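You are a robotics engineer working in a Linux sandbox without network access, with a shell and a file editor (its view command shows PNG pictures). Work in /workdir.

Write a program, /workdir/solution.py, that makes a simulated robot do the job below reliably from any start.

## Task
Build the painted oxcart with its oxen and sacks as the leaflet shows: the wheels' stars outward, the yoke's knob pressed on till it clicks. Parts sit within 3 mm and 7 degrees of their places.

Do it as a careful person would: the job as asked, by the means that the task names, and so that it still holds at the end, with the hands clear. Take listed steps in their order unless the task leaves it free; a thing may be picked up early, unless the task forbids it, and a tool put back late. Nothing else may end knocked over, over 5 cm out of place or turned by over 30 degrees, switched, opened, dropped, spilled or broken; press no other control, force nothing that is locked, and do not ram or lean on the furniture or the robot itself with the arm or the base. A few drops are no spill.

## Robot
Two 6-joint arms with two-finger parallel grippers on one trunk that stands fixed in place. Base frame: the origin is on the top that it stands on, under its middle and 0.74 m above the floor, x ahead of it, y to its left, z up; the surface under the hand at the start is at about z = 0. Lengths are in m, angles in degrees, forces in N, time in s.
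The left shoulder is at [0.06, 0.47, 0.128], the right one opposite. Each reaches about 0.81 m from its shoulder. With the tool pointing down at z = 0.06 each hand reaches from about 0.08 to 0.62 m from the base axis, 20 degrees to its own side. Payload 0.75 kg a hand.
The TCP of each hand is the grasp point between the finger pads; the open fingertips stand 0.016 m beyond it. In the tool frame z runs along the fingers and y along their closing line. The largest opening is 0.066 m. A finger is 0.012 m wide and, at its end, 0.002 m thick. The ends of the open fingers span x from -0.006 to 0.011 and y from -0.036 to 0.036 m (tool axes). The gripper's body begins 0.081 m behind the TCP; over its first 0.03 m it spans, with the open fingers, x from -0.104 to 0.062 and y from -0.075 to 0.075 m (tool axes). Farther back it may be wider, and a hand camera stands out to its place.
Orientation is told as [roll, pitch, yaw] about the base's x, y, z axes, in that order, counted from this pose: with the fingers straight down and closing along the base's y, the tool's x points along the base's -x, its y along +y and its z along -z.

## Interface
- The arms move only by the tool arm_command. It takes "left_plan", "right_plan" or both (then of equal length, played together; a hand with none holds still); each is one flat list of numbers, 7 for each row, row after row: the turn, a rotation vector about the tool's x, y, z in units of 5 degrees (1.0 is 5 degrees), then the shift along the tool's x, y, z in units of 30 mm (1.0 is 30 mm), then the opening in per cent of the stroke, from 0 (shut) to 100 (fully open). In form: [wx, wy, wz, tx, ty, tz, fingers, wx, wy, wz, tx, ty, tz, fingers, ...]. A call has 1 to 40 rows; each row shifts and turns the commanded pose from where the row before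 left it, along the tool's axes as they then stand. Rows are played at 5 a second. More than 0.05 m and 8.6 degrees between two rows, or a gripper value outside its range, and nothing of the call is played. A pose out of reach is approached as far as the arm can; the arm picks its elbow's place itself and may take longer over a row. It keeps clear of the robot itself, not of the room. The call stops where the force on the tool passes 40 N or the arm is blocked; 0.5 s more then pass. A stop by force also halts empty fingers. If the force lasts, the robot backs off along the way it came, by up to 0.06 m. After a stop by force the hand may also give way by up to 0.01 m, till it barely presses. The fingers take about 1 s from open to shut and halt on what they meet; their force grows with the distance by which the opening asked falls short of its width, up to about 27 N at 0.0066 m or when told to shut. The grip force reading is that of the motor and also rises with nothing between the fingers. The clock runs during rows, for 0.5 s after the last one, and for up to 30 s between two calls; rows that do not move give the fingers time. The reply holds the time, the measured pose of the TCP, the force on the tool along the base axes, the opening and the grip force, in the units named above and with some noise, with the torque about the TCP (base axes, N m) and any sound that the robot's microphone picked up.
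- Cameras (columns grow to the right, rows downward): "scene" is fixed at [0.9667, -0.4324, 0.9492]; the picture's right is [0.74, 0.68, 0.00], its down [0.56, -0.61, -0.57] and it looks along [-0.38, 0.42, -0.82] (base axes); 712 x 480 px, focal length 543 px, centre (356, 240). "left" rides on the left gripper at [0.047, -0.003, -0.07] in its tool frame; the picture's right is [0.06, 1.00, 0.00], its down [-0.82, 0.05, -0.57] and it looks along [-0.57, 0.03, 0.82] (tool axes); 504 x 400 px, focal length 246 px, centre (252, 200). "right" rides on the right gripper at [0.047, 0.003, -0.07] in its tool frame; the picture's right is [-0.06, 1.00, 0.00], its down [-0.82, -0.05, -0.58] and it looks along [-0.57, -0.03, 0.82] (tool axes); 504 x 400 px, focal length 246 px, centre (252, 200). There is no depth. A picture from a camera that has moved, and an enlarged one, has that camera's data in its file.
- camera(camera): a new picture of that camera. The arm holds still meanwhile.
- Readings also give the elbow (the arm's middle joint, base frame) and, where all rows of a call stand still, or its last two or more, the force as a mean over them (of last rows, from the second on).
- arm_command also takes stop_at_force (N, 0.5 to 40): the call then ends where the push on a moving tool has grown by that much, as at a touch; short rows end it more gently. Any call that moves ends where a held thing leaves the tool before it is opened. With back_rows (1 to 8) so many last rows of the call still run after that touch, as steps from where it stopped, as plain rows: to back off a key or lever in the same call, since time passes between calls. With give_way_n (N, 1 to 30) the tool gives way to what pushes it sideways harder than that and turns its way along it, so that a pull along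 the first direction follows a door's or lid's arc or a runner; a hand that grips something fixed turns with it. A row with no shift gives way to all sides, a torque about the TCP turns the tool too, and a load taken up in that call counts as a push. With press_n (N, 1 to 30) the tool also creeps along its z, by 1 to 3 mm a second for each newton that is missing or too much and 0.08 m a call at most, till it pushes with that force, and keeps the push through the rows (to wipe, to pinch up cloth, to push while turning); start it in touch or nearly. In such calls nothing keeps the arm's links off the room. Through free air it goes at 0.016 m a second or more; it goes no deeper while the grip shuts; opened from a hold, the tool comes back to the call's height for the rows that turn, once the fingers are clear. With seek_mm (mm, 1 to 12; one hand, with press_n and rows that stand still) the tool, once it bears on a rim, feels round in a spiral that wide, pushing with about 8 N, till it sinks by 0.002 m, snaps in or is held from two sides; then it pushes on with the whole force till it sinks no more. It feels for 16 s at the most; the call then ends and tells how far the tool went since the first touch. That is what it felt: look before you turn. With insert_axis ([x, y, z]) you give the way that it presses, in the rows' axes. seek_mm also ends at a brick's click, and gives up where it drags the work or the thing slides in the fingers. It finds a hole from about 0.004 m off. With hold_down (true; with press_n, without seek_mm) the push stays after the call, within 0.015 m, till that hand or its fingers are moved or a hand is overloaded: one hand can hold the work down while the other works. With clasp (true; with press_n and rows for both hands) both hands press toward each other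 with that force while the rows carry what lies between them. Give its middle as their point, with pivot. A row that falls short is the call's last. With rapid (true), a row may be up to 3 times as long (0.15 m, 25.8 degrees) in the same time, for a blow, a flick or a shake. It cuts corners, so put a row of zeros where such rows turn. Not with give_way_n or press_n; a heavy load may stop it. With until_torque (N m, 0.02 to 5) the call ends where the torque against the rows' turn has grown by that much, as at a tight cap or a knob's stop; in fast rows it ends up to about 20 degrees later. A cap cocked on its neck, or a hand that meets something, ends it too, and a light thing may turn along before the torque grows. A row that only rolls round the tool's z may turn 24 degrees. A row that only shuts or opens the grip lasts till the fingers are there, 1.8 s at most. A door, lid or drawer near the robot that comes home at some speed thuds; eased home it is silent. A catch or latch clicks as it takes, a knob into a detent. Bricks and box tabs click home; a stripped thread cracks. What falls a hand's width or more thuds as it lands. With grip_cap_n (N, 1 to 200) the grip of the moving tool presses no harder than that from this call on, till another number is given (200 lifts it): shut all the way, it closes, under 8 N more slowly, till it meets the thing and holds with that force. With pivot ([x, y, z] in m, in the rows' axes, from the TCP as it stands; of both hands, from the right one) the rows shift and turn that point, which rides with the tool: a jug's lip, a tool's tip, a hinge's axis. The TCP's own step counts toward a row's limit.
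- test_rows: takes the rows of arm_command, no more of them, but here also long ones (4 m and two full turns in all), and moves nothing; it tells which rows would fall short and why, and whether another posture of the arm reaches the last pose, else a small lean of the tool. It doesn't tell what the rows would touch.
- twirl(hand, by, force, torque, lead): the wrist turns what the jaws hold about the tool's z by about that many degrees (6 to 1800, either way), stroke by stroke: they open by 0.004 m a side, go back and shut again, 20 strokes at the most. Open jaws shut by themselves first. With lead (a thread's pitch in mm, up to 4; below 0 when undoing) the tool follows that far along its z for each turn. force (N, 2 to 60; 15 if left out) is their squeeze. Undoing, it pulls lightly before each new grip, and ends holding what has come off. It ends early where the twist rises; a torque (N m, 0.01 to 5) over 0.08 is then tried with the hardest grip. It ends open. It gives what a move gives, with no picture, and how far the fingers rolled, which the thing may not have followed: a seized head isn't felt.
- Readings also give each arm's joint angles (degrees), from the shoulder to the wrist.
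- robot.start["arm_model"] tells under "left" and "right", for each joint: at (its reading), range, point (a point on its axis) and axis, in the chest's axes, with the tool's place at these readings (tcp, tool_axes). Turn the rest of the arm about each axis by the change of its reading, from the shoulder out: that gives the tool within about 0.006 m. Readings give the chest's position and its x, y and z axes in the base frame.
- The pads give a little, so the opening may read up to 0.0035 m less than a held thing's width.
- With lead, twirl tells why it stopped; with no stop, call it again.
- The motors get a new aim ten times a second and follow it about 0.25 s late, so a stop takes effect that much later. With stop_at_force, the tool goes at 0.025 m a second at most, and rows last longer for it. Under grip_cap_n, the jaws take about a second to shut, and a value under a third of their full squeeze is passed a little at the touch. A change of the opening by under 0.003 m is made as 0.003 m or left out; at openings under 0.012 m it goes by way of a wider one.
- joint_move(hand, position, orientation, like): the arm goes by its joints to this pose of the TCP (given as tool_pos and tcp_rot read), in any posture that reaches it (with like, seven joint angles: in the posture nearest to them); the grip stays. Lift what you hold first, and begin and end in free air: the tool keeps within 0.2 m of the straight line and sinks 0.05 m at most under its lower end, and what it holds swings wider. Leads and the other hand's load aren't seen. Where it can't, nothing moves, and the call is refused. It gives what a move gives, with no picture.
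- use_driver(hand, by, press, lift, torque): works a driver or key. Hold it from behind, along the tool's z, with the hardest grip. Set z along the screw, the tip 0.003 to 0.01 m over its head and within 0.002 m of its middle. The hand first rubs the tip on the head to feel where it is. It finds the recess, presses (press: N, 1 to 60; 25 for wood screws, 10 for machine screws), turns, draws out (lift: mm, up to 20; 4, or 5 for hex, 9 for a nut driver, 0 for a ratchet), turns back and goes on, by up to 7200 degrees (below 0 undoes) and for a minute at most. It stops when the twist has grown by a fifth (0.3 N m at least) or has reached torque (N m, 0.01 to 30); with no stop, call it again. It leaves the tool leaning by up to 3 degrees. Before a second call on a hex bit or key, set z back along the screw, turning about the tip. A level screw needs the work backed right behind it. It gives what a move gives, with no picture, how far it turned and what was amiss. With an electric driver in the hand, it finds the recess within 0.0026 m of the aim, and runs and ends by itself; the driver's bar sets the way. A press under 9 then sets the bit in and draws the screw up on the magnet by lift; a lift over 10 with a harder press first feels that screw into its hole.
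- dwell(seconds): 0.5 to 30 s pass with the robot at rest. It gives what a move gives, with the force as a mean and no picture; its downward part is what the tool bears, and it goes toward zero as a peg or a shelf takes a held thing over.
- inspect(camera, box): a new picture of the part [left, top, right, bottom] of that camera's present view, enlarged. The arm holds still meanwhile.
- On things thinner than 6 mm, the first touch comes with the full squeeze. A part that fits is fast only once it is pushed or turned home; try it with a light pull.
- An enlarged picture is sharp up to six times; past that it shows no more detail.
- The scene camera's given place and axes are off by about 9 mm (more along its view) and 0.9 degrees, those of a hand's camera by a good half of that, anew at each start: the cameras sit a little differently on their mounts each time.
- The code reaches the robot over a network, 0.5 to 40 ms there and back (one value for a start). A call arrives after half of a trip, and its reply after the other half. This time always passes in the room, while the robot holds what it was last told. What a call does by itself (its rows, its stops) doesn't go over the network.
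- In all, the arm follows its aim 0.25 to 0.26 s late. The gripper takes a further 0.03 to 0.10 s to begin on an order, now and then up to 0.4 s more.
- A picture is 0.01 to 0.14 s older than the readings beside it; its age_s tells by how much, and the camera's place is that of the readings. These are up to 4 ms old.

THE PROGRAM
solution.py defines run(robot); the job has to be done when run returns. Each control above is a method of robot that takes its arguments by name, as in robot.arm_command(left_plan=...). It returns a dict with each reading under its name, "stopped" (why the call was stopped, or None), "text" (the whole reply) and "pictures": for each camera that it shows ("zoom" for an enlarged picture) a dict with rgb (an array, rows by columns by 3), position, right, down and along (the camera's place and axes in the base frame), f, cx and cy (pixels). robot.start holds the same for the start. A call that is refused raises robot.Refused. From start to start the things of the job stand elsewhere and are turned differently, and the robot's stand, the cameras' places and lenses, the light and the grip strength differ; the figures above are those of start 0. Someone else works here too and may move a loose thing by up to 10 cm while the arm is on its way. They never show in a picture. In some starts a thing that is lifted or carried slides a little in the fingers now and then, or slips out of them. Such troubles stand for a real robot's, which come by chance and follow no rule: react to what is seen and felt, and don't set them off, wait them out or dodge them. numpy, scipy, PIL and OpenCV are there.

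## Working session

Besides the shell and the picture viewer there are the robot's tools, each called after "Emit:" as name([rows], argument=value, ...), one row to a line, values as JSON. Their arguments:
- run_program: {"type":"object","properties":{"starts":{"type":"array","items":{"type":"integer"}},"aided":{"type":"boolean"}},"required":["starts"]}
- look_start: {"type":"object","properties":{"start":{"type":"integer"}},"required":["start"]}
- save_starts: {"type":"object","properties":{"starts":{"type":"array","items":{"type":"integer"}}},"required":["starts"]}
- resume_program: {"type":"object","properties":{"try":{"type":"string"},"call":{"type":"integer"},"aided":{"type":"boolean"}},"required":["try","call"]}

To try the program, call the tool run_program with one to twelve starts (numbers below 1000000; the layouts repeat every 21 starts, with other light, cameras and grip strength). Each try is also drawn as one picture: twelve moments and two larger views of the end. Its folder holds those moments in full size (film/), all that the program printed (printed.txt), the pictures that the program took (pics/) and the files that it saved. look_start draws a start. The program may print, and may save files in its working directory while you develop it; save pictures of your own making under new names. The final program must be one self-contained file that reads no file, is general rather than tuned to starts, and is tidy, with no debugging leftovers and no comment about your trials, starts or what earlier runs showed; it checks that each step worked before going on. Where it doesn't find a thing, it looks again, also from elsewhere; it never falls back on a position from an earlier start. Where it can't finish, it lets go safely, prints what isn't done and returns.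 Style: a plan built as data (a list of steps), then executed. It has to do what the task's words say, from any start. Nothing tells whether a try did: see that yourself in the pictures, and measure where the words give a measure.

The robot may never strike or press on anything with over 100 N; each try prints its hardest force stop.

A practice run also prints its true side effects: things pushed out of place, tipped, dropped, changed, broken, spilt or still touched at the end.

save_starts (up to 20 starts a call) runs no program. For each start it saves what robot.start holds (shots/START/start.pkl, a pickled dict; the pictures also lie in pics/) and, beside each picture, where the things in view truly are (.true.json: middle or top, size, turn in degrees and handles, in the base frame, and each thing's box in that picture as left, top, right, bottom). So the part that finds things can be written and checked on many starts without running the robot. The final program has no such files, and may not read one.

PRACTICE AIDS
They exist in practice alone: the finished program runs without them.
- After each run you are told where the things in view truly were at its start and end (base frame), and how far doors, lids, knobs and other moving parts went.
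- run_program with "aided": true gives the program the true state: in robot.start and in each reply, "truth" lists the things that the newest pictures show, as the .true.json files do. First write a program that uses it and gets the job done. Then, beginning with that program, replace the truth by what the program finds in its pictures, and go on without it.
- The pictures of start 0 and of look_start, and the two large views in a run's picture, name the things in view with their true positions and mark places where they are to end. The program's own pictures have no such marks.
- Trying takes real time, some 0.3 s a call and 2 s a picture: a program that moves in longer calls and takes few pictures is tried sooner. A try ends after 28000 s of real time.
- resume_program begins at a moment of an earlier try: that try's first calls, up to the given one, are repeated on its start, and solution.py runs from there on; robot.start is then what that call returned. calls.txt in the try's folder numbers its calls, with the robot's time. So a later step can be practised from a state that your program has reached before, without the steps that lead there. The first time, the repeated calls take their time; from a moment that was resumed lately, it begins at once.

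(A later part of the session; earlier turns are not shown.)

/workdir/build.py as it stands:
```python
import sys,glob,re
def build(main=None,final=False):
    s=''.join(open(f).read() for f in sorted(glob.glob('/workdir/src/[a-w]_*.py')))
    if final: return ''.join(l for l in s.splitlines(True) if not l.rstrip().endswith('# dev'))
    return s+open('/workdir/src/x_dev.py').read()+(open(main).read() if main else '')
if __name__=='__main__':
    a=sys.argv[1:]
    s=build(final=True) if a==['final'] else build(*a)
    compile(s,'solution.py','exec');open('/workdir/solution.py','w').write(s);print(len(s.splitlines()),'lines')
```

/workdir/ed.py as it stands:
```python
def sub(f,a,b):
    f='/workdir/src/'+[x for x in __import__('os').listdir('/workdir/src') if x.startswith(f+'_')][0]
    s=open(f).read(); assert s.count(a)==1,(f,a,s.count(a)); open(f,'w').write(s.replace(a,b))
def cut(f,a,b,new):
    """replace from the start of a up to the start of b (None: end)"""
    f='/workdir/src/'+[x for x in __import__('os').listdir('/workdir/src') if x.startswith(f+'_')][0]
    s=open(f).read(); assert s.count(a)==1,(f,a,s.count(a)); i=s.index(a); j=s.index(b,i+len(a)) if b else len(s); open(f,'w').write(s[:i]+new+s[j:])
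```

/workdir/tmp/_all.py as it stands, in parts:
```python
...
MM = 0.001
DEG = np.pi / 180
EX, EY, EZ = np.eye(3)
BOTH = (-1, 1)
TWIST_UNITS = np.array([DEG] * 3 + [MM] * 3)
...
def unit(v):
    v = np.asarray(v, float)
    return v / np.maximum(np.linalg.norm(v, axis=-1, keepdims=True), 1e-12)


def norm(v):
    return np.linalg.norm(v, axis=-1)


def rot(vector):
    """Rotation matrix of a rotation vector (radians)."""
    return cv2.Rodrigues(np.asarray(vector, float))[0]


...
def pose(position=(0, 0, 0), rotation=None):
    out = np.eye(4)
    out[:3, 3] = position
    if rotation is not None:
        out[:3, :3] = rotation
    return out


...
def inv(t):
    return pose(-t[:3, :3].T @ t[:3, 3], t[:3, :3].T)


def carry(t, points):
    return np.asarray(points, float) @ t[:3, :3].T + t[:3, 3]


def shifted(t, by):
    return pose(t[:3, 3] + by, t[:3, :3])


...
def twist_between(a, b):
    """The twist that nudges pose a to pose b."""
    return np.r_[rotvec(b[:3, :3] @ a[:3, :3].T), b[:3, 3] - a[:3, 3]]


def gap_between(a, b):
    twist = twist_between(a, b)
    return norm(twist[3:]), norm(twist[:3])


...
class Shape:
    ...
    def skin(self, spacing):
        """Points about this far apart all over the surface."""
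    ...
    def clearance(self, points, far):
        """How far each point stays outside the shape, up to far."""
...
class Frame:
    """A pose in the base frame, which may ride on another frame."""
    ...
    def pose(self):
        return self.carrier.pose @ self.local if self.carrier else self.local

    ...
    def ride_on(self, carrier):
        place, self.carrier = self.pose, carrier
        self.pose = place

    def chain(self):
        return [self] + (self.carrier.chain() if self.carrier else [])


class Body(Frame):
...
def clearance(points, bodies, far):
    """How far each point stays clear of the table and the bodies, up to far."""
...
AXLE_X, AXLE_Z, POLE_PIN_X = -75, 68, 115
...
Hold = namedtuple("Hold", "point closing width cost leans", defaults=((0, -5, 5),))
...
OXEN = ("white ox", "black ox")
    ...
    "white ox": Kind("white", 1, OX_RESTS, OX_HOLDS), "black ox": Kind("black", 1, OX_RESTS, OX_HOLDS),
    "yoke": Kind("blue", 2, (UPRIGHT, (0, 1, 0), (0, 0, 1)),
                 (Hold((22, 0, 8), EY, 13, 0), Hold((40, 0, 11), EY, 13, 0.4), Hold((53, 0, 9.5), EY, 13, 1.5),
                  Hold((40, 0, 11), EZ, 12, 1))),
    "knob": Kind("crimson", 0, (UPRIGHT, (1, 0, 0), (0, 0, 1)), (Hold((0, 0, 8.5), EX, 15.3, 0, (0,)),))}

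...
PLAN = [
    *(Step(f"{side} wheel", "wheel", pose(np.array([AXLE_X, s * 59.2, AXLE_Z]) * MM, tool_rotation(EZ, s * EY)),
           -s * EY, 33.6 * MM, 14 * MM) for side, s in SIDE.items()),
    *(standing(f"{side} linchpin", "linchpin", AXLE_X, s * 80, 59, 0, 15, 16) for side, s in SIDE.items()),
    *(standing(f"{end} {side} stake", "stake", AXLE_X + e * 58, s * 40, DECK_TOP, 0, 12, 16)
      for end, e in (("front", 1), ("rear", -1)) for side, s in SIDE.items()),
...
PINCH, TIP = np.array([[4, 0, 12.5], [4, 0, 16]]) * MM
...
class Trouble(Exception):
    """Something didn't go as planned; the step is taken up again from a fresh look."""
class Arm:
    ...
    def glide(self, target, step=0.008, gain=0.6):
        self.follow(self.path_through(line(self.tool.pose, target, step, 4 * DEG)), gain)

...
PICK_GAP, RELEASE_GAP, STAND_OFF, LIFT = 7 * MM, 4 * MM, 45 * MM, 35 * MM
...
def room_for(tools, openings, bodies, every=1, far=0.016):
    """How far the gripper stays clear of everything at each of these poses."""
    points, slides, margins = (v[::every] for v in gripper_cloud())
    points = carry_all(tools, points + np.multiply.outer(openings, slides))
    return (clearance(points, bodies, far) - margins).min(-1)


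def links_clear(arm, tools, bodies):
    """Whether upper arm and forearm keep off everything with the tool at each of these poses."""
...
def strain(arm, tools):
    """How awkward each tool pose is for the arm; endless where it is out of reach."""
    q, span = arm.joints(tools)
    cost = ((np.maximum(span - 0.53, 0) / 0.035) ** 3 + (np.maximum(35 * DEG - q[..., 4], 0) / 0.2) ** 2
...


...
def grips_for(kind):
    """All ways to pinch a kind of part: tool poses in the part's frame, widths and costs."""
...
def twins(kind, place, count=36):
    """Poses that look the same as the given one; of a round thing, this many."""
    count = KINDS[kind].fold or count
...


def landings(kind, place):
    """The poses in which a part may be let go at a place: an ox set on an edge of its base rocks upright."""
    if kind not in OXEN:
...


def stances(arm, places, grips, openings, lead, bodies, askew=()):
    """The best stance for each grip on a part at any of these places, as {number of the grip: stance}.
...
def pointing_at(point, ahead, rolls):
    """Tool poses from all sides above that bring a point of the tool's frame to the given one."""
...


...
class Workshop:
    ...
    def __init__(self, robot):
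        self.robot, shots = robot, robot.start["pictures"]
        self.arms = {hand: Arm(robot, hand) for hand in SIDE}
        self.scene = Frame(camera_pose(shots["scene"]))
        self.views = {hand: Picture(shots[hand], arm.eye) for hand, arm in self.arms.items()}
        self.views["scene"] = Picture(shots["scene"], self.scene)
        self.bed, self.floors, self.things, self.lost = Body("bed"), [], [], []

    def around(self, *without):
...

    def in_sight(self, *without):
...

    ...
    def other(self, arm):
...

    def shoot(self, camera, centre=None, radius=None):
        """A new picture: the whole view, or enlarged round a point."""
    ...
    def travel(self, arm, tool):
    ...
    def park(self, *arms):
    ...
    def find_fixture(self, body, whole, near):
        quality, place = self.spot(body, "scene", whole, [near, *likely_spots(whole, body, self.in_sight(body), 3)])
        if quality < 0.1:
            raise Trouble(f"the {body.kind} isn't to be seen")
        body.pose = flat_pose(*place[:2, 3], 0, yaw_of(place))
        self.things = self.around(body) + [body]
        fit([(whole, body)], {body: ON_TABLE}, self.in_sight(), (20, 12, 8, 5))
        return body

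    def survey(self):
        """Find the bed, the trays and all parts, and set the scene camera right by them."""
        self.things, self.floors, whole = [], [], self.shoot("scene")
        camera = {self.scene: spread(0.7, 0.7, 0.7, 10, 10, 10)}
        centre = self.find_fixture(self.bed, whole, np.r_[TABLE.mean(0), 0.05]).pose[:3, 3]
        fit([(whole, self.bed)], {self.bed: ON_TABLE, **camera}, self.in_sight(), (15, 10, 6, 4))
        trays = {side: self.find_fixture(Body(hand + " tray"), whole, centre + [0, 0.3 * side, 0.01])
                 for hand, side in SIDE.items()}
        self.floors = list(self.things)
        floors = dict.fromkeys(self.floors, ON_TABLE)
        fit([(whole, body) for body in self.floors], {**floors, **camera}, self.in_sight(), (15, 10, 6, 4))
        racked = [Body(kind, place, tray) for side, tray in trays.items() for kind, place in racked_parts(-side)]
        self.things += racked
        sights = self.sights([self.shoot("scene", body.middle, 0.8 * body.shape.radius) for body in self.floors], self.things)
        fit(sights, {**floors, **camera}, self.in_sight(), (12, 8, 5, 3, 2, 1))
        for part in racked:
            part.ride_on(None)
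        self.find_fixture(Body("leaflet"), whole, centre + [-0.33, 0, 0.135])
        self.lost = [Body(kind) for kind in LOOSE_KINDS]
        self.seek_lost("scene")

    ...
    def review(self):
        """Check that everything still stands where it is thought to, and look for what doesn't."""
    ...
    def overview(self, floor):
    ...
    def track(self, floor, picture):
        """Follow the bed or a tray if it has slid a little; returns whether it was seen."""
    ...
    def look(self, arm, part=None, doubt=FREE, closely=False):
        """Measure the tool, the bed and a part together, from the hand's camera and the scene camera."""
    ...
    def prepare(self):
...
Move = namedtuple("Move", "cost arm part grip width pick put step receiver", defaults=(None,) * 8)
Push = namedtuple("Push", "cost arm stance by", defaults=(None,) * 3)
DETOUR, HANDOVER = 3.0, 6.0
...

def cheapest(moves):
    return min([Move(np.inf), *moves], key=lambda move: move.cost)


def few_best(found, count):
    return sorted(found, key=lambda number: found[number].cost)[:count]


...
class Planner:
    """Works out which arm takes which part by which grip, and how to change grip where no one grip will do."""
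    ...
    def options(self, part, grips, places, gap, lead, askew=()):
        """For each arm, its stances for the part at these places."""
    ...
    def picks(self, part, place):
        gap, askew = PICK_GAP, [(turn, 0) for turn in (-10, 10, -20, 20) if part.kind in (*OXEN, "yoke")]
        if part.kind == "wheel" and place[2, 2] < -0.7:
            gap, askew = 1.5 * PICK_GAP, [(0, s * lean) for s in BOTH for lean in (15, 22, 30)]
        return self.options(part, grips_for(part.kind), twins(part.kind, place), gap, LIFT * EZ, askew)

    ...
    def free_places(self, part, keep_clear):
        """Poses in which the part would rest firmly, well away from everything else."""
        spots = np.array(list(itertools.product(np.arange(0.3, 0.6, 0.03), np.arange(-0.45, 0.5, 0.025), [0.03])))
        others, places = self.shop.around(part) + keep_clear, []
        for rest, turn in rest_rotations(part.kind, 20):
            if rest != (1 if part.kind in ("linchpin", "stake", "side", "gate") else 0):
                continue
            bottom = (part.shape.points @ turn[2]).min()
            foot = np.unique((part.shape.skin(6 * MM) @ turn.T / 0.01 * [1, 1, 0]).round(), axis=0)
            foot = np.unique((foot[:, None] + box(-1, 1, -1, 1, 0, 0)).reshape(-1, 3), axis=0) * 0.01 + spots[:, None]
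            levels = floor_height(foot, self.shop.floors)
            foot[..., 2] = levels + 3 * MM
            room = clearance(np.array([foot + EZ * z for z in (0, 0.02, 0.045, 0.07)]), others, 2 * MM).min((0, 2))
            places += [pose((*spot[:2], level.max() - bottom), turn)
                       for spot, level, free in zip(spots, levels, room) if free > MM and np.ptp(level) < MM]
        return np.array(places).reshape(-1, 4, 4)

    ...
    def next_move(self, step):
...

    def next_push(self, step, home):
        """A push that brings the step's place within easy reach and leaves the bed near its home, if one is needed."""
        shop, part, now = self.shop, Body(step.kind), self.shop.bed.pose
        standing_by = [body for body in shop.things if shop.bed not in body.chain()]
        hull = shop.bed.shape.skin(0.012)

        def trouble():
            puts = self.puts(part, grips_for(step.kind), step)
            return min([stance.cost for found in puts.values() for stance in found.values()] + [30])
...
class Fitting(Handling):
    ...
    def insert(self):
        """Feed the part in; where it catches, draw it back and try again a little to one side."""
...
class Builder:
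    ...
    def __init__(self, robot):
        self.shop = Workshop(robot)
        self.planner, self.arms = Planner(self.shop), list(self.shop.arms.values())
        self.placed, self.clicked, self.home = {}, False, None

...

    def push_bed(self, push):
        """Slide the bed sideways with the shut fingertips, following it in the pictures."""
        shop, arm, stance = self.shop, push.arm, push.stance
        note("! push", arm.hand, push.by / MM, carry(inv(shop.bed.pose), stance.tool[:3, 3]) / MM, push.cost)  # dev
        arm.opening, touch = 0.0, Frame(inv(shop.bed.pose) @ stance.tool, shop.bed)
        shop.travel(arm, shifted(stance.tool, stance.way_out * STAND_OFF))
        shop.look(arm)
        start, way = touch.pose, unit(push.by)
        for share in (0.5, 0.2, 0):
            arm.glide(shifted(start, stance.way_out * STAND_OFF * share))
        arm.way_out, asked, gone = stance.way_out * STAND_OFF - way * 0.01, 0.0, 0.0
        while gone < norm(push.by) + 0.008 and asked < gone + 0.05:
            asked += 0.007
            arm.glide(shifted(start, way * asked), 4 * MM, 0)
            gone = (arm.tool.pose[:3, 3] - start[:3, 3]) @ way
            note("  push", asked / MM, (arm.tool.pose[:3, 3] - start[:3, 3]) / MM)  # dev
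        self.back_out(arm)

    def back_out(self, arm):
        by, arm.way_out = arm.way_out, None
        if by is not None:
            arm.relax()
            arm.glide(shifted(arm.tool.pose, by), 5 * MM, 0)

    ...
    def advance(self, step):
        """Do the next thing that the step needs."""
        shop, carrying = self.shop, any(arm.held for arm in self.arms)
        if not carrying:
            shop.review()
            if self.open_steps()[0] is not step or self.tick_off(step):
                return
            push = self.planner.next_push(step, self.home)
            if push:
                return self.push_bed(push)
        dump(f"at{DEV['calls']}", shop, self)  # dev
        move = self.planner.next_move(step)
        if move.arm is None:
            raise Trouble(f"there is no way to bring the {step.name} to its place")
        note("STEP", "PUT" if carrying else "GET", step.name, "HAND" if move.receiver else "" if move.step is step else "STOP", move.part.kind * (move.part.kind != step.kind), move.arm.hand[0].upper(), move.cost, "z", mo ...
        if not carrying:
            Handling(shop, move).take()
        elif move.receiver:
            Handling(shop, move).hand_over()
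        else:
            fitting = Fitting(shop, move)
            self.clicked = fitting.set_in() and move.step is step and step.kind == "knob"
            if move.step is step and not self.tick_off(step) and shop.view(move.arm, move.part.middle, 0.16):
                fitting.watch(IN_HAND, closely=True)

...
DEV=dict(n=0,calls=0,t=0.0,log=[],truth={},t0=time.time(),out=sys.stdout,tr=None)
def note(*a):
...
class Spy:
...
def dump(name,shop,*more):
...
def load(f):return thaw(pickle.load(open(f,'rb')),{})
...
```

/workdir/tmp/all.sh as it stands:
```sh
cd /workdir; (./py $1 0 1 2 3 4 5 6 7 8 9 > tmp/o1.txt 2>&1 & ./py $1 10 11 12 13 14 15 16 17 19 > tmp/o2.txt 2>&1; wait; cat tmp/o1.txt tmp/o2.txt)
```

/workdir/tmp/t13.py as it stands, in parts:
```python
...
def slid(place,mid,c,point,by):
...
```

```bash
cd /workdir && cat > tmp/ed1.py <<'EOF'
import sys;sys.path.insert(0,'/workdir')
from ed import *
cut('i','Push = namedtuple','def cheapest','''Push = namedtuple("Push", "cost arm body stance point by", defaults=(None,) * 5)
DETOUR, HANDOVER = 3.0, 6.0
# What can be slid with the shut fingertips: the middle and the radius of its footing, how far it may end from
# where it stood, and the points (mm) to push it at, each with the way to push.
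Slide = namedtuple("Slide", "middle radius leeway touches")
SLIDES = {
    "leaflet": Slide(-0.1 * EX, 0.2, 0.041, [((-14, y, 28), -EX) for y in range(-180, 181, 30)]),
    "bed": Slide(0 * EX, 0.16, 0.15, [
        *(((x, s * 88, 10), -s * EY) for x in (-142, -70, 0, 70, 140) for s in BOTH),
        *(((AXLE_X + e * 6, s * 72, AXLE_Z - 9), -e * EX) for e in BOTH for s in BOTH),
        *(((-6, s * 30, 80), -EX) for s in BOTH)])}


''')
sub('i','def few_best','''def slid(body, point, by):
    """Where a body ends when a fingertip carries this point of it along."""
    slide, place = SLIDES[body.kind], body.pose
    for _ in range(5):
        middle, lever = carry(place, slide.middle), place[:3, :3] @ (point - slide.middle) * [1, 1, 0]
        turn = np.cross(lever, by / 5) / (slide.radius ** 2 + lever @ lever)
        place = pose(middle + by / 5 - np.cross(turn, lever), rot(turn)) @ pose(-middle) @ place
    return place


def few_best''')
cut('i','    def next_push',None,'''    def awkwardness(self, step):
        """What the easiest way to set the step's part in would cost."""
        puts = self.puts(Body(step.kind), grips_for(step.kind), step)
        return max(2, min([stance.cost for found in puts.values() for stance in found.values()] + [30]))

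    def next_push(self, body, trouble):
        """The push that lessens trouble() the most, if one is worth it."""
        slide, now, best = SLIDES[body.kind], body.pose, Push(trouble() - 1)
        standing_by = [other for other in self.shop.things if body not in other.chain()]
        hull = np.vstack([carry(inv(now) @ other.pose, other.shape.skin(0.012)) for other in self.shop.around(*standing_by)])
        hull[:, 2] = np.maximum(hull[:, 2], 8 * MM)

        def room(place):
            return np.array([other.shape.clearance(carry(inv(other.pose) @ place, hull), 0.014).min() for other in standing_by])

        least = room(now) - MM
        for point, way in slide.touches:
            point, way = np.array(point) * MM, now[:3, :3] @ way
            tools = inv(now) @ pointing_at(carry(now, point) - way * 0.013, TIP, (0, 90, 180, 270))
            for distance in (0.012, 0.025, 0.033, 0.04, 0.05, 0.06, 0.075, 0.09):
                after = slid(body, point, way * distance)
                if (room(after) < least).any() or max(
                        norm(carry(after, spot) - carry(body.home, spot)) for spot in (slide.middle, 0 * EX)) > slide.leeway:
                    break
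                body.pose = after
                cost, body.pose = trouble() + 15 * distance, now
                if cost < best.cost:
                    best = cheapest([best] + [
                        Push(cost + 0.2 * stance.cost, arm, body, stance, point, way * distance) for arm in self.arms
                        for stance in stances(arm, now[None], tools, np.zeros(len(tools)), way * distance, self.shop.things).values()])
        return best if best.arm else None
''')
cut('k','    def push_bed','    def back_out','''    def slide(self, body, trouble):
        """Slide the body with the shut fingertips if that lessens the trouble, following it in the pictures."""
        shop, push = self.shop, self.planner.next_push(body, trouble)
        if push is None:
            return False
        arm, stance, way = push.arm, push.stance, unit(push.by)
        note("! push", body.kind, arm.hand, push.point / MM, push.by / MM, push.cost, stance.tool[:3, 2], stance.tool[:3, 1])  # dev
        arm.opening, touch = 0.0, Frame(inv(body.pose) @ stance.tool, body)
        shop.travel(arm, shifted(stance.tool, stance.way_out * STAND_OFF))
        shop.look(arm)
        start, goal, asked = touch.pose, carry(body.pose, push.point) + push.by, 0.0
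        for share in (0.5, 0.2, 0):
            arm.glide(shifted(start, stance.way_out * STAND_OFF * share))
        arm.way_out, left = stance.way_out * STAND_OFF - way * 0.015, norm(push.by)
        while left > 2 * MM and asked < norm(push.by) - left + 0.05:
            asked += min(0.01, left / 2 + MM)
            arm.glide(shifted(start, way * asked), 4 * MM, 0)
            if not shop.track(body, shop.overview(body)):
                raise Trouble(f"the {body.kind} can't be followed")
            left = (goal - carry(body.pose, push.point)) @ way
            note("  push", asked / MM, (arm.tool.pose[:3, 3] - start[:3, 3]) / MM, left / MM, twist_between(body.home, body.pose)[2:5] / TWIST_UNITS[2:5])  # dev
        self.back_out(arm)
        return True

    def make_room(self):
        """Ease the leaflet back, most where it is nearest to an arm, and draw the bed within easy reach."""
        bed, leaflet = self.shop.bed, self.shop.leaflet
        edge = EY * np.clip(1.5 * leaflet.pose[1, 3], -0.2, 0.2)
        return (self.slide(leaflet, lambda: 90 * carry(leaflet.pose, edge)[0])
                or self.slide(bed, lambda: 120 * max(bed.pose[0, 3] - 0.4, 0) + 400 * bed.pose[1, 3] ** 2 + 40 * bed.pose[1, 0] ** 2))

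''')
sub('k','''            push = self.planner.next_push(step, self.home)
            if push:
                return self.push_bed(push)
''','''            if not self.placed and self.make_room():
                return
            if self.planner.awkwardness(step) > 4 and self.slide(shop.bed, lambda: self.planner.awkwardness(step)):
                return
''')
sub('k','self.placed, self.clicked, self.home = {}, False, None','self.placed, self.clicked = {}, False')
sub('h','self.bed, self.floors, self.things, self.lost = Body("bed"), [], [], []','self.bed, self.leaflet, self.floors, self.things, self.lost = Body("bed"), Body("leaflet"), [], [], []')
sub('h','self.find_fixture(Body("leaflet"), whole','self.find_fixture(self.leaflet, whole')
sub('h','''self.in_sight(), (20, 12, 8, 5))
        return body''','''self.in_sight(), (20, 12, 8, 5))
        body.home = body.pose
        return body''')
EOF
python3 tmp/ed1.py; cat > tmp/t3.py <<'EOF'
from L import *
class B(Builder):
    def __init__(s,shop):
        s.shop=shop;s.planner=Planner(shop);s.arms=s.planner.arms;s.o=''
        shop.leaflet=[b for b in shop.things if b.kind=='leaflet'][0]
        for b in (shop.bed,shop.leaflet):
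            if not hasattr(b,'home'):b.home=b.pose
    def slide(s,body,trouble):
        p=s.planner.next_push(body,trouble)
        if p:body.pose=slid(body,p.point,p.by);s.o+=f' P{body.kind[0]}{p.arm.hand[0].upper()}({p.point[0]/MM:.0f},{p.point[1]/MM:.0f}:{p.by[0]/MM:.0f},{p.by[1]/MM:.0f})'
        return bool(p)
def sim(shop,steps=PLAN):
    b=B(shop);P=b.planner
    for a in P.arms:a.way_out=None
    for s in steps:
        for k in range(14):
            if not any(a.held for a in P.arms):
                if s is PLAN[0] and b.make_room():continue
                if P.awkwardness(s)>4 and b.slide(shop.bed,lambda:P.awkwardness(s)):continue
            m=P.next_move(s)
            if m.arm is None:
                b.o+=f' [{s.name}:X]';shop.things.append(Body(s.kind,s.place,shop.bed))
                for a in P.arms:
                    if a.held:shop.things.remove(a.held);a.held=None;b.o+='held'
                break
            if m.receiver and m.arm.held:b.o+=f' H{m.cost:.0f}';m.arm.held=None;m=m.receiver
            if not m.arm.held:m.arm.held=m.part;m.part.carrier=m.arm.tool;m.part.local=inv(m.grip);m.arm.width=m.width-MM;c0=m.pick.cost;continue
            m.arm.held=m.part.carrier=None;m.part.pose=shop.bed.pose@m.step.place
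            if m.step is not s or m.cost+c0>4:b.o+=f" {m.part.kind[:3]}{m.arm.hand[0].upper()}{c0:.0f}+{m.put.cost:.0f}"+('' if m.step is s else '>')
            if m.step is s:m.part.ride_on(shop.bed);break
        else:b.o+=' LOOP'
    return b.o
if __name__=='__main__':
  for f in sys.argv[1:]:
    t=time.time();print(f,sim(load(f'tmp/lay{f}.pkl')[0]),round(time.time()-t),flush=True)
EOF
sh tmp/all.sh tmp/t3.py
```

```text
0  PlR(-14,0:-40,-2) PbR(-69,-72:-75,1) sacL1+2> [white ox:X] blaL0+0> 15
1  PlL(-14,150:-60,-2) PbL(-69,72:-90,3) PbR(-69,-72:-12,-2) whiR0+1> yokR3+3 knoL1+0> 12
2  PlR(-14,-150:-60,-2) PbL(-6,30:-60,3) whiR2+1> yokR3+2 10
3  PlL(-14,0:-40,-3) PbR(-6,-30:-75,-2) whiR2+0> blaL5+2 knoL3+0> 17
4  PlL(-14,150:-60,1) PbL(-6,30:-75,4) blaL1+0> 11
5  PlL(-14,150:-60,-0) PbL(-81,-72:-90,9) gatL5+1 blaL1+0> 11
6  PlR(-14,-150:-60,3) PbR(-69,-72:-90,-1) PbL(-6,30:-12,2) blaL3+1> knoL1+0> 14
7  PlL(-14,150:-60,1) PbL(-69,72:-75,2) whiR4+0> blaL0+1> H9 21
8  PlL(-14,150:-60,1) PbL(-81,-72:-25,1) whiR1+0> staR2+2 [rear right stake:X] [right side:X] H16 gatR0+6 yokR3+1 14
9  PlL(-14,150:-60,-2) sidR3+3 gatL3+2 [white ox:X] blaL5+4 PbL(70,88:-6,-90) yokR1+0> yokR5+3 [knob:X] 51
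10  PlL(-14,150:-60,0) PbL(-6,30:-60,-4) whiR3+1> blaL4+1> yokR3+5 knoL3+1 13
11  PlL(-14,150:-60,1) PbL(-6,30:-60,-1) H19 H10 sidR2+3 [white ox:X] [black ox:X] H9 knoL4+2 35
12  PlL(-14,150:-60,-1) PbL(-6,-30:-75,-2) whiR1+1> yokR3+3 [knob:X] 12
13  PlL(-14,150:-60,6) linL3+2 staR2+2 PbR(-81,72:-57,19) staL2+3 PbL(140,-88:-22,-45) H23 H14 sidR0+6 PbR(70,88:10,31) H19 H11 PbL(-142,-88:-9,-23) [rear gate:X] [white ox:X]held blaL5+1> 18
14  PlL(-14,150:-60,3) PbR(-70,88:-10,49) staR1+1> sidR2+2 H19 H11 sacR1+4 blaL0+0> [knob:X] 16
15  PlR(-14,-150:-60,-3) PbL(-6,30:-60,6) whiR7+1> yokR2+3 knoL2+0> 15
16  PlL(-14,150:-59,-8) PbL(-69,72:-75,0) [right side:X] whiR1+0> blaL2+2 H10 knoL3+2 21
17  PlR(-14,-150:-60,-2) PbR(-69,-72:-75,-3) knoL2+3 10
19  PlL(-14,150:-59,-11) PbL(-6,30:-74,9) sidR3+2 [white ox:X] blaL2+0> H10 knoL1+0> 30
```

```bash
cd /workdir && cat > tmp/e8.py <<'EOF'
def run(robot):
    import traceback
    robot=Spy(robot);b=Builder(robot);shop=b.shop
    try:
        shop.prepare();shop.review()
        for k in range(4):
            if not b.make_room():break
        shop.park(*b.arms);shop.review()
    except Exception: note(traceback.format_exc());print(traceback.format_exc()[-300:])
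    dump('state',shop,shop.shoot('scene',shop.bed.middle,.36),DEV['truth'])
    print('lost',[p.kind for p in shop.lost],DEV['calls'],round(time.time()-DEV['t0']))
EOF
python3 build.py tmp/e8.py
```

```text
2034 lines
```

Emit:
run_program(starts=[1,5,10], aided=true)

```text
start 1: the program ran to its end; ended at 204 s after 174 calls; force stops 0; side effects: none; picture: runs/014_start1/film.png
truly, at the start (base frame, m): oxcart bed middle [0.512, -0.006, 0.056], turned 88.0 degrees; oxcart wheel middle [0.417, -0.414, 0.061], turned -92.0 degrees; linchpin middle [0.434, -0.284, 0.025], turned 4.0 degrees; grooved stake middle [0.523, -0.353, 0.045], turned 89.0 degrees; grooved stake middle [0.524, -0.293, 0.045], turned 89.0 degrees; cart side middle [0.418, -0.341, 0.034], turned 179.0 degrees; cart gate middle [0.38, -0.24, 0.04], turned 89.0 degrees; toy coffee sack middle [0.456, -0.217, 0.044], turned -159.0 degrees; white ox middle [0.597, -0.219, 0.05], turned -57.0 degrees; oxcart wheel middle [0.422, 0.402, 0.061], turned -87.0 degrees; linchpin middle [0.485, 0.446, 0.015], turned -55.0 degrees; grooved stake middle [0.53, 0.342, 0.045], turned 92.0 degrees; grooved stake middle [0.532, 0.282, 0.045], turned 92.0 degrees; cart side middle [0.425, 0.328, 0.034], turned -178.0 degrees; cart gate middle [0.389, 0.227, 0.04], turned 92.0 degrees; toy coffee sack middle [0.476, 0.266, 0.044], turned 65.0 degrees
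truly, at the end (base frame, m): oxcart bed middle [0.438, -0.02, 0.056], turned 92.0 degrees; oxcart wheel middle [0.417, -0.414, 0.061], turned -92.0 degrees; linchpin middle [0.434, -0.284, 0.025], turned 4.0 degrees; grooved stake middle [0.523, -0.353, 0.045], turned 89.0 degrees; grooved stake middle [0.524, -0.293, 0.045], turned 89.0 degrees; cart side middle [0.418, -0.341, 0.034], turned 179.0 degrees; cart gate middle [0.38, -0.24, 0.04], turned 89.0 degrees; toy coffee sack middle [0.456, -0.217, 0.044], turned -159.0 degrees; white ox middle [0.597, -0.219, 0.05], turned -57.0 degrees; oxcart wheel middle [0.422, 0.402, 0.061], turned -87.0 degrees; linchpin middle [0.485, 0.446, 0.015], turned -55.0 degrees; grooved stake middle [0.53, 0.342, 0.045], turned 92.0 degrees; grooved stake middle [0.532, 0.282, 0.045], turned 92.0 degrees; cart side middle [0.425, 0.328, 0.034], turned -178.0 degrees; cart gate middle [0.389, 0.227, 0.04], turned 92.0 degrees; toy coffee sack middle [0.476, 0.266, 0.044], turned 65.0 degrees
lost [] 174 238

start 5: the program ran to its end; ended at 164 s after 125 calls; force stops 0; side effects: none; picture: runs/014_start5/film.png
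truly, at the start (base frame, m): oxcart bed middle [0.478, 0.02, 0.056], turned -96.0 degrees; oxcart wheel middle [0.351, -0.388, 0.061], turned -101.0 degrees; linchpin middle [0.436, -0.377, 0.025], turned 76.0 degrees; grooved stake middle [0.464, -0.341, 0.045], turned 81.0 degrees; grooved stake middle [0.474, -0.282, 0.045], turned 81.0 degrees; cart side middle [0.362, -0.315, 0.034], turned 171.0 degrees; cart gate middle [0.338, -0.21, 0.04], turned 81.0 degrees; toy coffee sack middle [0.425, -0.209, 0.044], turned 131.0 degrees; white ox middle [0.529, -0.181, 0.05], turned -158.0 degrees; oxcart wheel middle [0.415, 0.409, 0.061], turned -90.0 degrees; linchpin middle [0.602, 0.414, 0.025], turned 118.0 degrees; grooved stake middle [0.52, 0.345, 0.045], turned 90.0 degrees; grooved stake middle [0.52, 0.285, 0.045], turned 90.0 degrees; cart side middle [0.415, 0.335, 0.034], turned -180.0 degrees; cart gate middle [0.375, 0.235, 0.04], turned 90.0 degrees; toy coffee sack middle [0.499, 0.185, 0.044], turned 67.0 degrees
truly, at the end (base frame, m): oxcart bed middle [0.442, 0.017, 0.056], turned -86.0 degrees; oxcart wheel middle [0.351, -0.388, 0.061], turned -101.0 degrees; linchpin middle [0.436, -0.377, 0.025], turned 76.0 degrees; grooved stake middle [0.464, -0.341, 0.045], turned 81.0 degrees; grooved stake middle [0.474, -0.282, 0.045], turned 81.0 degrees; cart side middle [0.362, -0.315, 0.034], turned 171.0 degrees; cart gate middle [0.338, -0.21, 0.04], turned 81.0 degrees; toy coffee sack middle [0.425, -0.209, 0.044], turned 131.0 degrees; white ox middle [0.529, -0.181, 0.05], turned -158.0 degrees; oxcart wheel middle [0.415, 0.409, 0.061], turned -90.0 degrees; linchpin middle [0.602, 0.414, 0.025], turned 118.0 degrees; grooved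 stake middle [0.52, 0.345, 0.045], turned 90.0 degrees; grooved stake middle [0.52, 0.285, 0.045], turned 90.0 degrees; cart side middle [0.415, 0.335, 0.034], turned -180.0 degrees; cart gate middle [0.375, 0.235, 0.04], turned 90.0 degrees; toy coffee sack middle [0.499, 0.185, 0.044], turned 67.0 degrees
lost [] 125 188

start 10: the program ran to its end; ended at 149 s after 130 calls; force stops 0; side effects: none; picture: runs/014_start10/film.png
truly, at the start (base frame, m): oxcart bed middle [0.498, -0.014, 0.056], turned 93.0 degrees; oxcart wheel middle [0.39, -0.385, 0.061], turned -99.0 degrees; linchpin middle [0.477, -0.283, 0.025], turned 109.0 degrees; grooved stake middle [0.503, -0.339, 0.045], turned 81.0 degrees; grooved stake middle [0.513, -0.279, 0.045], turned 81.0 degrees; cart side middle [0.401, -0.313, 0.034], turned 171.0 degrees; cart gate middle [0.377, -0.208, 0.04], turned 81.0 degrees; toy coffee sack middle [0.491, -0.165, 0.044], turned 16.0 degrees; white ox middle [0.609, -0.204, 0.05], turned -134.0 degrees; oxcart wheel middle [0.41, 0.383, 0.061], turned -91.0 degrees; linchpin middle [0.58, 0.414, 0.025], turned -127.0 degrees; grooved stake middle [0.517, 0.322, 0.045], turned 91.0 degrees; grooved stake middle [0.518, 0.262, 0.045], turned 91.0 degrees; cart side middle [0.412, 0.31, 0.034], turned -179.0 degrees; cart gate middle [0.374, 0.209, 0.04], turned 91.0 degrees; toy coffee sack middle [0.638, 0.381, 0.044], turned 4.0 degrees
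truly, at the end (base frame, m): oxcart bed middle [0.441, -0.015, 0.056], turned 100.0 degrees; oxcart wheel middle [0.39, -0.385, 0.061], turned -99.0 degrees; linchpin middle [0.477, -0.283, 0.025], turned 109.0 degrees; grooved stake middle [0.503, -0.339, 0.045], turned 81.0 degrees; grooved stake middle [0.513, -0.279, 0.045], turned 81.0 degrees; cart side middle [0.401, -0.313, 0.034], turned 171.0 degrees; cart gate middle [0.377, -0.208, 0.04], turned 81.0 degrees; toy coffee sack middle [0.491, -0.165, 0.044], turned 16.0 degrees; white ox middle [0.609, -0.204, 0.05], turned -134.0 degrees; oxcart wheel middle [0.41, 0.383, 0.061], turned -91.0 degrees; linchpin middle [0.58, 0.414, 0.025], turned -127.0 degrees; grooved stake middle [0.517, 0.322, 0.045], turned 91.0 degrees; grooved stake middle [0.518, 0.262, 0.045], turned 91.0 degrees; cart side middle [0.412, 0.31, 0.034], turned -179.0 degrees; cart gate middle [0.374, 0.209, 0.04], turned 91.0 degrees; toy coffee sack middle [0.638, 0.381, 0.044], turned 4.0 degrees
lost [] 130 175
```

```bash
cd /workdir; for s in 1 5; do grep "push\|track\|Error" runs/014_start$s/out.txt | sed 's/  */ /g' | cut -c1-130; done
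```

```text
[68 87] ! push leaflet left [-14. 150. 28.] [-59.97 -1.87 -0. ] 18.23 [-0.04 -0.08 -1. ] [ 0.5 0.86 -0.09]
[77 105] push 10.0 [-8.36 0.26 -0.25] 60.42 [-0.08 0.19 0.28]
[79 106] push 20.0 [-17.76 -0.14 -0.66] 52.08 [ 1.1 -5.08 1.49]
[81 107] push 30.0 [-28.32 -0.16 0.48] 41.99 [ 2.49 -11.6 2.93]
[83 108] push 40.0 [-38.56 -2.16 0.14] 31.69 [ 3.94 -18.17 4.21]
[85 110] push 50.0 [-49.27 -2.42 0.24] 20.41 [ 5.5 -25.46 5.59]
[87 111] push 60.0 [-58.59 -2.49 -0.54] 10.4 [ 6.81 -32.14 6.49]
[89 112] push 66.2 [-64.17 -1.31 -0.37] 5.18 [ 7.54 -35.49 6.87]
[91 113] push 69.79 [-69.18 -0.96 -0.65] 0.28 [ 8.18 -38.76 7.06]
[93 116] ! push bed left [-69. 72. 59.] [-89.95 3.14 -0. ] 5.26 [-0.08 -0.48 -0.87] [ 0.15 0.86 -0.48]
[101 127] push 10.0 [-6.15 0.93 1.68] 89.81 [ 0.12 -2.44 -1.7 ]
[103 128] push 20.0 [-12.34 3.64 5.33] 86.01 [ 0.65 -5.53 -0.35]
[105 130] track bed [0.3 0.85] [ 2.47 -7.24 3.1 ]
[105 130] push 30.0 [-22.06 4.45 5.57] 75.66 [ 3.12 -12.77 2.75]
[107 132] track bed [0.3 0.81] [ 1.71 -6.17 1.88]
[107 132] push 40.0 [-30.54 5.11 5.59] 67.42 [ 4.83 -18.94 4.63]
[109 133] track bed [0.35 0.78] [ 1.96 -7.54 2.63]
[109 133] push 50.0 [-40.7 5.84 5.69] 57.57 [ 6.79 -26.48 7.26]
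[111 135] track bed [0.28 0.84] [ 2.06 -7.19 2.13]
[111 135] push 60.0 [-50.51 6.28 6.01] 48.07 [ 8.85 -33.67 9.38]
[113 137] track bed [0.33 0.81] [ 2.04 -7.39 1.82]
[113 137] push 70.0 [-60.23 6.08 6.16] 38.51 [ 10.88 -41.06 11.2 ]
[115 139] track bed [0.37 0.77] [ 1.95 -6.78 1.28]
[115 139] push 80.0 [-69.81 5.62 6.24] 29.77 [ 12.83 -47.85 12.48]
[117 141] track bed [0.33 0.76] [ 1.96 -7.54 1.91]
[117 141] push 90.0 [-79.86 6.2 6.5 ] 20.33 [ 14.79 -55.39 14.39]
[119 142] track bed [0.43 0.81] [ 1.99 -7.61 1.67]
[119 142] push 100.0 [-90.04 6.35 6.1 ] 10.9 [ 16.78 -63. 16.06]
[121 144] track bed [0.53 0.79] [ 1.25 -4.58 1.63]
[121 144] push 106.45 [-96.35 7.21 6.28] 5.21 [ 18.03 -67.58 17.69]
[123 146] push 110.05 [-99.85 7.03 6.21] 1.79 [ 18.81 -70.34 18.19]
[125 149] ! push bed left [140. 88. 10.] [ 17.16 -57.49 -0.01] 6.15 [ 0.48 0. -0.87] [-0. 1. -0.]
[133 158] push 10.0 [ 2.49 -9.96 0.31] 59.72 [ 19.07 -71.05 18.23]
[135 159] push 20.0 [ 7.07 -14.64 0.13] 54.98 [ 18.05 -70.36 16.1 ]
[137 160] track bed [0.34 0.84] [-1.85 1.01 -4.61]
[137 160] push 30.0 [ 11.81 -23.79 0.76] 45.68 [ 16.2 -69.35 11.49]
[139 162] track bed [0.34 0.87] [-1.97 0.8 -4.81]
[139 162] push 40.0 [ 15.62 -32.55 1.4 ] 35.84 [ 14.23 -68.55 6.68]
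[141 163] track bed [0.42 0.83] [-2. 0.58 -4.83]
[141 163] push 50.0 [ 18.94 -41.93 2.54] 25.88 [ 12.22 -67.98 1.85]
[143 164] track bed [0.37 0.81] [-1.85 0.52 -4.66]
[143 164] push 60.0 [ 21.77 -51.43 4.31] 16.41 [ 10.38 -67.45 -2.81]
[145 166] track bed [0.37 0.82] [-1.63 0.58 -3.95]
[145 166] push 69.21 [ 25.76 -58.96 5.14] 8.13 [ 8.75 -66.87 -6.76]
[147 167] push 74.27 [ 27.38 -66.7 5.76] 1.08 [ 7.36 -66.61 -10.16]
[149 171] ! push bed right [ -6. -30. 80.] [-11.95 -1.08 -0. ] 4.12 [-0.08 0.48 -0.87] [-0.15 0.86 0.48]
[158 189] push 7.0 [-5.2 -1.28 -2.29] 11.14 [ 6.8 -67.27 -11.58]
[160 190] push 13.57 [-9.1 -3.84 -0.17] 7.68 [ 6. -70.21 -12.96]
[162 191] push 18.41 [-12.87 -5.24 0.75] 4.14 [ 5.29 -73.26 -14.37]
[164 192] push 21.48 [-14.99 -6.43 1.16] 2.01 [ 4.92 -75.15 -15.02]
[166 194] push 23.49 [-16.91 -6.35 1.16] 0.36 [ 4.68 -76.66 -15.34]
[72 100] ! push leaflet left [-14. 150. 28.] [-60. -0.4 -0. ] 20.9 [-0.08 0.03 -1. ] [0.34 0.94 0. ]
[81 118] push 10.0 [-8. -0.46 -0.24] 59.7 [-0.1 -0.57 -0.21]
[83 119] push 20.0 [-18.08 0.75 -0.07] 49.58 [ 1.33 -6.95 1.25]
[85 120] push 30.0 [-28.7 0.05 -0.03] 39.28 [ 2.76 -13.54 3.09]
[87 122] push 40.0 [-38.12 0.88 -0.11] 29.94 [ 4.03 -19.59 4.22]
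[89 123] push 50.0 [-48.06 0.46 0.64] 19.99 [ 5.71 -25.2 6.87]
[91 124] push 60.0 [-57.68 0.57 0.78] 9.77 [ 8.72 -27.75 15.59]
[93 125] push 65.89 [-62.87 1.18 -0.02] 2.68 [ 10.88 -29.41 20.74]
[95 126] push 68.23 [-65.92 0.7 -0.01] -0.63 [ 11.9 -30.16 23.01]
[97 130] ! push bed left [-81. -72. 59.] [-49.77 4.77 -0. ] 7.16 [-0.16 -0.89 -0.42] [ 0.98 -0.17 0. ]
[105 144] push 10.0 [-7.5 2.06 -1.03] 48.61 [ 0.74 -3.19 -8.02]
[107 145] track bed [0.58 0.9 ] [ 1.58 -5.13 0.52]
[107 145] push 20.0 [-15.77 5.79 -0.1 ] 41.42 [ 2.33 -8.32 -7.5 ]
[109 146] track bed [0.42 0.89] [ 1.67 -5.76 -0.46]
[109 146] push 30.0 [-23.91 8.48 0.71] 33.52 [ 4. -14.08 -7.97]
[111 148] track bed [0.41 0.9 ] [ 1.51 -5.44 -0.46]
[111 148] push 40.0 [-31.58 10.3 1.86] 26.09 [ 5.51 -19.52 -8.42]
[113 150] track bed [0.4 0.88] [ 1.89 -6.87 -1.42]
[113 150] push 50.0 [-41.45 11.82 2.3 ] 16.74 [ 7.4 -26.39 -9.84]
[115 151] track bed [0.5 0.9] [ 1.84 -6.9 -1.42]
[115 151] push 59.37 [-51.74 13.05 2.97] 7.36 [ 9.24 -33.28 -11.26]
[117 153] track bed [0.59 0.89] [ 1.13 -4.24 -0.32]
[117 153] push 64.05 [-57.19 14.18 2.84] 1.5 [ 10.37 -37.53 -11.58]
```

```bash
cd /workdir && cat > tmp/ed1.py <<'EOF'
import sys;sys.path.insert(0,'/workdir')
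from ed import *
cut('i','# What can be slid','def cheapest','''# What can be slid with the shut fingertips: the middle and the radius of its footing, and the points (mm)
# to push it at, each with the way to push and the way that the fingers should point.
Slide = namedtuple("Slide", "middle radius touches")
SLIDES = {
    "leaflet": Slide(-0.05 * EX, 0.2, [*(((-14, y, 28), -EX, -EZ) for y in range(-180, 181, 45)),
                                       *(((x, s * 212, -30 - 1.7 * x), -s * EY, -EX) for x in (-40, -65, -90) for s in BOTH)]),
    "bed": Slide(-0.015 * EX, 0.128, [*(((x, s * 88, 10), -s * EY, -EZ) for x in (-142, -75, -15, 60, 140) for s in BOTH),
                                      *(((AXLE_X + e * 6, s * 72, AXLE_Z - 11), -e * EX, -EZ) for e in BOTH for s in BOTH),
                                      *(((-6, s * 30, 78), -EX, -EZ) for s in BOTH)])}


''')
cut('i','    def next_push',None,'''    def next_push(self, body, trouble):
        """The push that lessens trouble() the most, if one is worth it."""
        things, now, best = self.shop.things, body.pose, Push(trouble() - 1)
        standing_by = [other for other in things if body not in other.chain()]
        hull = np.vstack([carry(inv(now) @ other.pose, other.shape.skin(0.012)) for other in self.shop.around(*standing_by)])
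        hull[:, 2] = np.maximum(hull[:, 2], 8 * MM)

        def room(place):
            return np.array([other.shape.clearance(carry(inv(other.pose) @ place, hull), 0.012).min() for other in standing_by])

        least = room(now) - 2 * MM
        for point, way, pointing in SLIDES[body.kind].touches:
            point, way = np.array(point) * MM, now[:3, :3] @ way
            tools = inv(now) @ pointing_at(carry(now, point) - way * 0.013, TIP, (0, 90, 180, 270))
            tools = tools[tools[:, :3, 2] @ pointing > 0.25]
            found = {arm: list(stances(arm, now[None], tools, np.zeros(len(tools)), way * 0.02, things).values()) for arm in self.arms}
            for distance in (0.012, 0.025, 0.033, 0.04, 0.05, 0.06, 0.075, 0.09):
                after = slid(body, point, way * distance)
                if (room(after) < least).any() or gap_between(now, after)[1] > 14 * DEG:
                    break
                body.pose = after
                cost = trouble() + 15 * distance
                for arm in [arm for arm in found if found[arm] and cost < best.cost]:
                    ends = np.array([shifted(stance.tool, way * distance) for stance in found[arm]])
                    costs = cost + 0.2 * (strain(arm, ends) + [stance.cost for stance in found[arm]])
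                    costs[(room_for(ends, 0, things, 2) < MM) | ~links_clear(arm, ends, things)] = np.inf
                    best = cheapest([best, Push(costs.min(), arm, body, found[arm][costs.argmin()], point, way * distance)])
                body.pose = now
        return best if best.arm else None
''')
sub('k','while left > 2 * MM and asked < norm(push.by) - left + 0.05:','while left > 2 * MM and asked < norm(push.by) - left + 0.05 and trouble() < np.inf:')
cut('k','    def make_room','    def back_out','''    def leaflet_shift(self):
        """How far the leaflet's foot and middle are from where they stood."""
        leaflet, spots = self.shop.leaflet, [0 * EX, -0.125 * EX]
        return carry(leaflet.pose, spots) - carry(leaflet.home, spots)

    def make_room(self):
        """Ease the leaflet back and out from under the arms, and draw the bed within easy reach."""
        bed, leaflet = self.shop.bed, self.shop.leaflet

        def leaflet_in_the_way():
            if self.leaflet_shift()[:, 0].min() < -0.037:
                return np.inf
            return 90 * leaflet.pose[0, 3] + 70 * max(abs(leaflet.middle[1]) - 0.03, 0) + 100 * leaflet.pose[1, 0] ** 2

        def bed_out_of_reach():
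            return 120 * max(bed.pose[0, 3] - 0.4, 0) + 400 * bed.pose[1, 3] ** 2 + 40 * bed.pose[1, 0] ** 2

        return self.slide(leaflet, leaflet_in_the_way) or self.slide(bed, bed_out_of_reach)

    def put_leaflet_back(self):
        return norm(self.leaflet_shift()).max() > 0.042 and self.slide(
            self.shop.leaflet, lambda: 500 * norm(self.leaflet_shift()).max())

''')
sub('i','''        return self.options(part, grips_for(part.kind), twins(part.kind, place), gap, LIFT * EZ, askew)''','''        if part.kind in OXEN and place[2, 2] > 0.9:
            return self.options(part, grips_for(part.kind), landings(part.kind, place), 2 * PICK_GAP, LIFT * EZ, askew)
        return self.options(part, grips_for(part.kind), twins(part.kind, place), gap, LIFT * EZ, askew)''')
sub('i','''            if rest != (1 if part.kind in ("linchpin", "stake", "side", "gate") else 0):
''','''            if rest not in FIRM_RESTS.get(part.kind, (0,)):
''')
sub('i','DETOUR, HANDOVER = 3.0, 6.0\n','''DETOUR, HANDOVER = 3.0, 6.0
FIRM_RESTS = {"linchpin": (1,), "stake": (1,), "side": (1,), "gate": (1,), "knob": (0, 1)}
''')
sub('c','''(Hold((0, 0, 8.5), EX, 15.3, 0, (0,)),))}''','''
                 (Hold((0, 0, 8.5), EX, 15.3, 0, (0,)), Hold((0, 2.5, 8.5), EX, 15.3, 2.5, (0,))))}''')
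sub('c','''(0, 0, 1)), 
''','''(0, 0, 1)),
''')
EOF
python3 tmp/ed1.py; python3 - <<'EOF'
s=open('/workdir/tmp/t3.py').read()
s=s.replace("    return b.o\n","    if steps is PLAN:\n        while b.put_leaflet_back():pass\n        b.o+=f' lf{norm(b.leaflet_shift()).max()/MM:.0f}'\n    return b.o\n")
s=s.replace("s.o+=f' P{body.kind[0]}{p.arm.hand[0].upper()}({p.point[0]/MM:.0f},{p.point[1]/MM:.0f}:{p.by[0]/MM:.0f},{p.by[1]/MM:.0f})'","s.o+=f' {body.kind[0]}({p.by[0]/MM:.0f},{p.by[1]/MM:.0f})'")
open('/workdir/tmp/t3.py','w').write(s)
EOF
sh tmp/all.sh tmp/t3.py
```

```text
0  l(-40,-2) b(-50,1) b(-33,-2) whiR4+3 blaL2+2 lf34 24
1  l(3,-90) l(-33,-1) b(-90,3) b(-25,-3) whiR0+0> knoL1+0> l(-2,90) lf31 24
2  l(-40,-1) b(-60,3) b(-12,-1) whiR3+2 yokR3+2 lf34 13
3  l(-40,-3) b(-75,-2) whiR1+0> blaL3+2 knoL3+0> lf34 24
4  l(-40,1) l(2,-40) b(-75,4) b(-12,-1) blaL2+3 l(-2,40) lf31 16
5  l(-33,-0) b(-60,6) b(-40,-3) gatR3+2 blaL2+3 lf33 15
6  l(-33,2) b(-90,-1) blaL2+0> knoL1+0> lf33 17
7  l(-40,1) l(2,-33) b(-60,2) b(-12,-1) whiR3+2 blaL1+0> yokR0+0> yokR2+2 l(-2,33) lf31 23
8  l(-1,-90) l(-40,1) b(-40,1) whiR1+0> staR2+2 staR1+1> [right side:X] yokR3+1 l(-5,90) lf32 20
9  l(2,-60) l(-33,-1) b(-25,2) b(-40,6) sidR1+4 whiR6+4 b(-25,2) H12 knoL3+0> l(-1,60) lf28 59
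10  l(-0,-90) l(-33,0) b(-75,-5) b(-12,1) whiR2+0> blaL2+0> knoL3+1 l(1,90) lf25 18
11  l(-2,-90) l(-3,-90) l(-25,1) b(-60,-1) b(-2,-25) wheR1+4 [right side:X] whiR6+1> whiR6+6 blaL4+2 b(3,33) H10 l(2,90) l(1,90) lf30 81
12  l(1,-75) l(-33,0) b(-90,-2) b(-11,-49) b(-12,1) whiR1+0> knoL2+1> l(0,75) lf27 28
13  l(-9,-90) l(-40,3) l(0,-25) b(-19,-57) linL3+2 b(7,60) staR2+4 [rear right stake:X] sidL3+7 [right side:X] gatR2+4 b(-38,13) [rear gate:X] sacR1+4 whiR1+0> blaL3+1 l(-0,90) lf40 33
14  l(-40,2) l(1,-40) b(-13,59) staR1+1> sidR2+3 H20 [rear gate:X]held sacR1+4 blaL1+5 knoL0+1> l(-1,40) lf31 29
15  l(-33,-1) b(-60,6) whiR5+1 yokR2+4 knoL2+0> lf32 23
16  l(-40,-5) l(3,-60) b(-90,0) b(-12,-2) [right side:X] whiR1+0> blaL2+2 H9 knoL3+2 l(-3,60) lf29 35
17  l(-40,-1) b(-60,-3) b(-12,1) lf34 14
19  l(-49,-9) l(4,-50) b(-89,11) b(1,-40) whiR5+3 blaL1+0> yokR3+2 knoL1+0> l(-3,50) lf32 31
```

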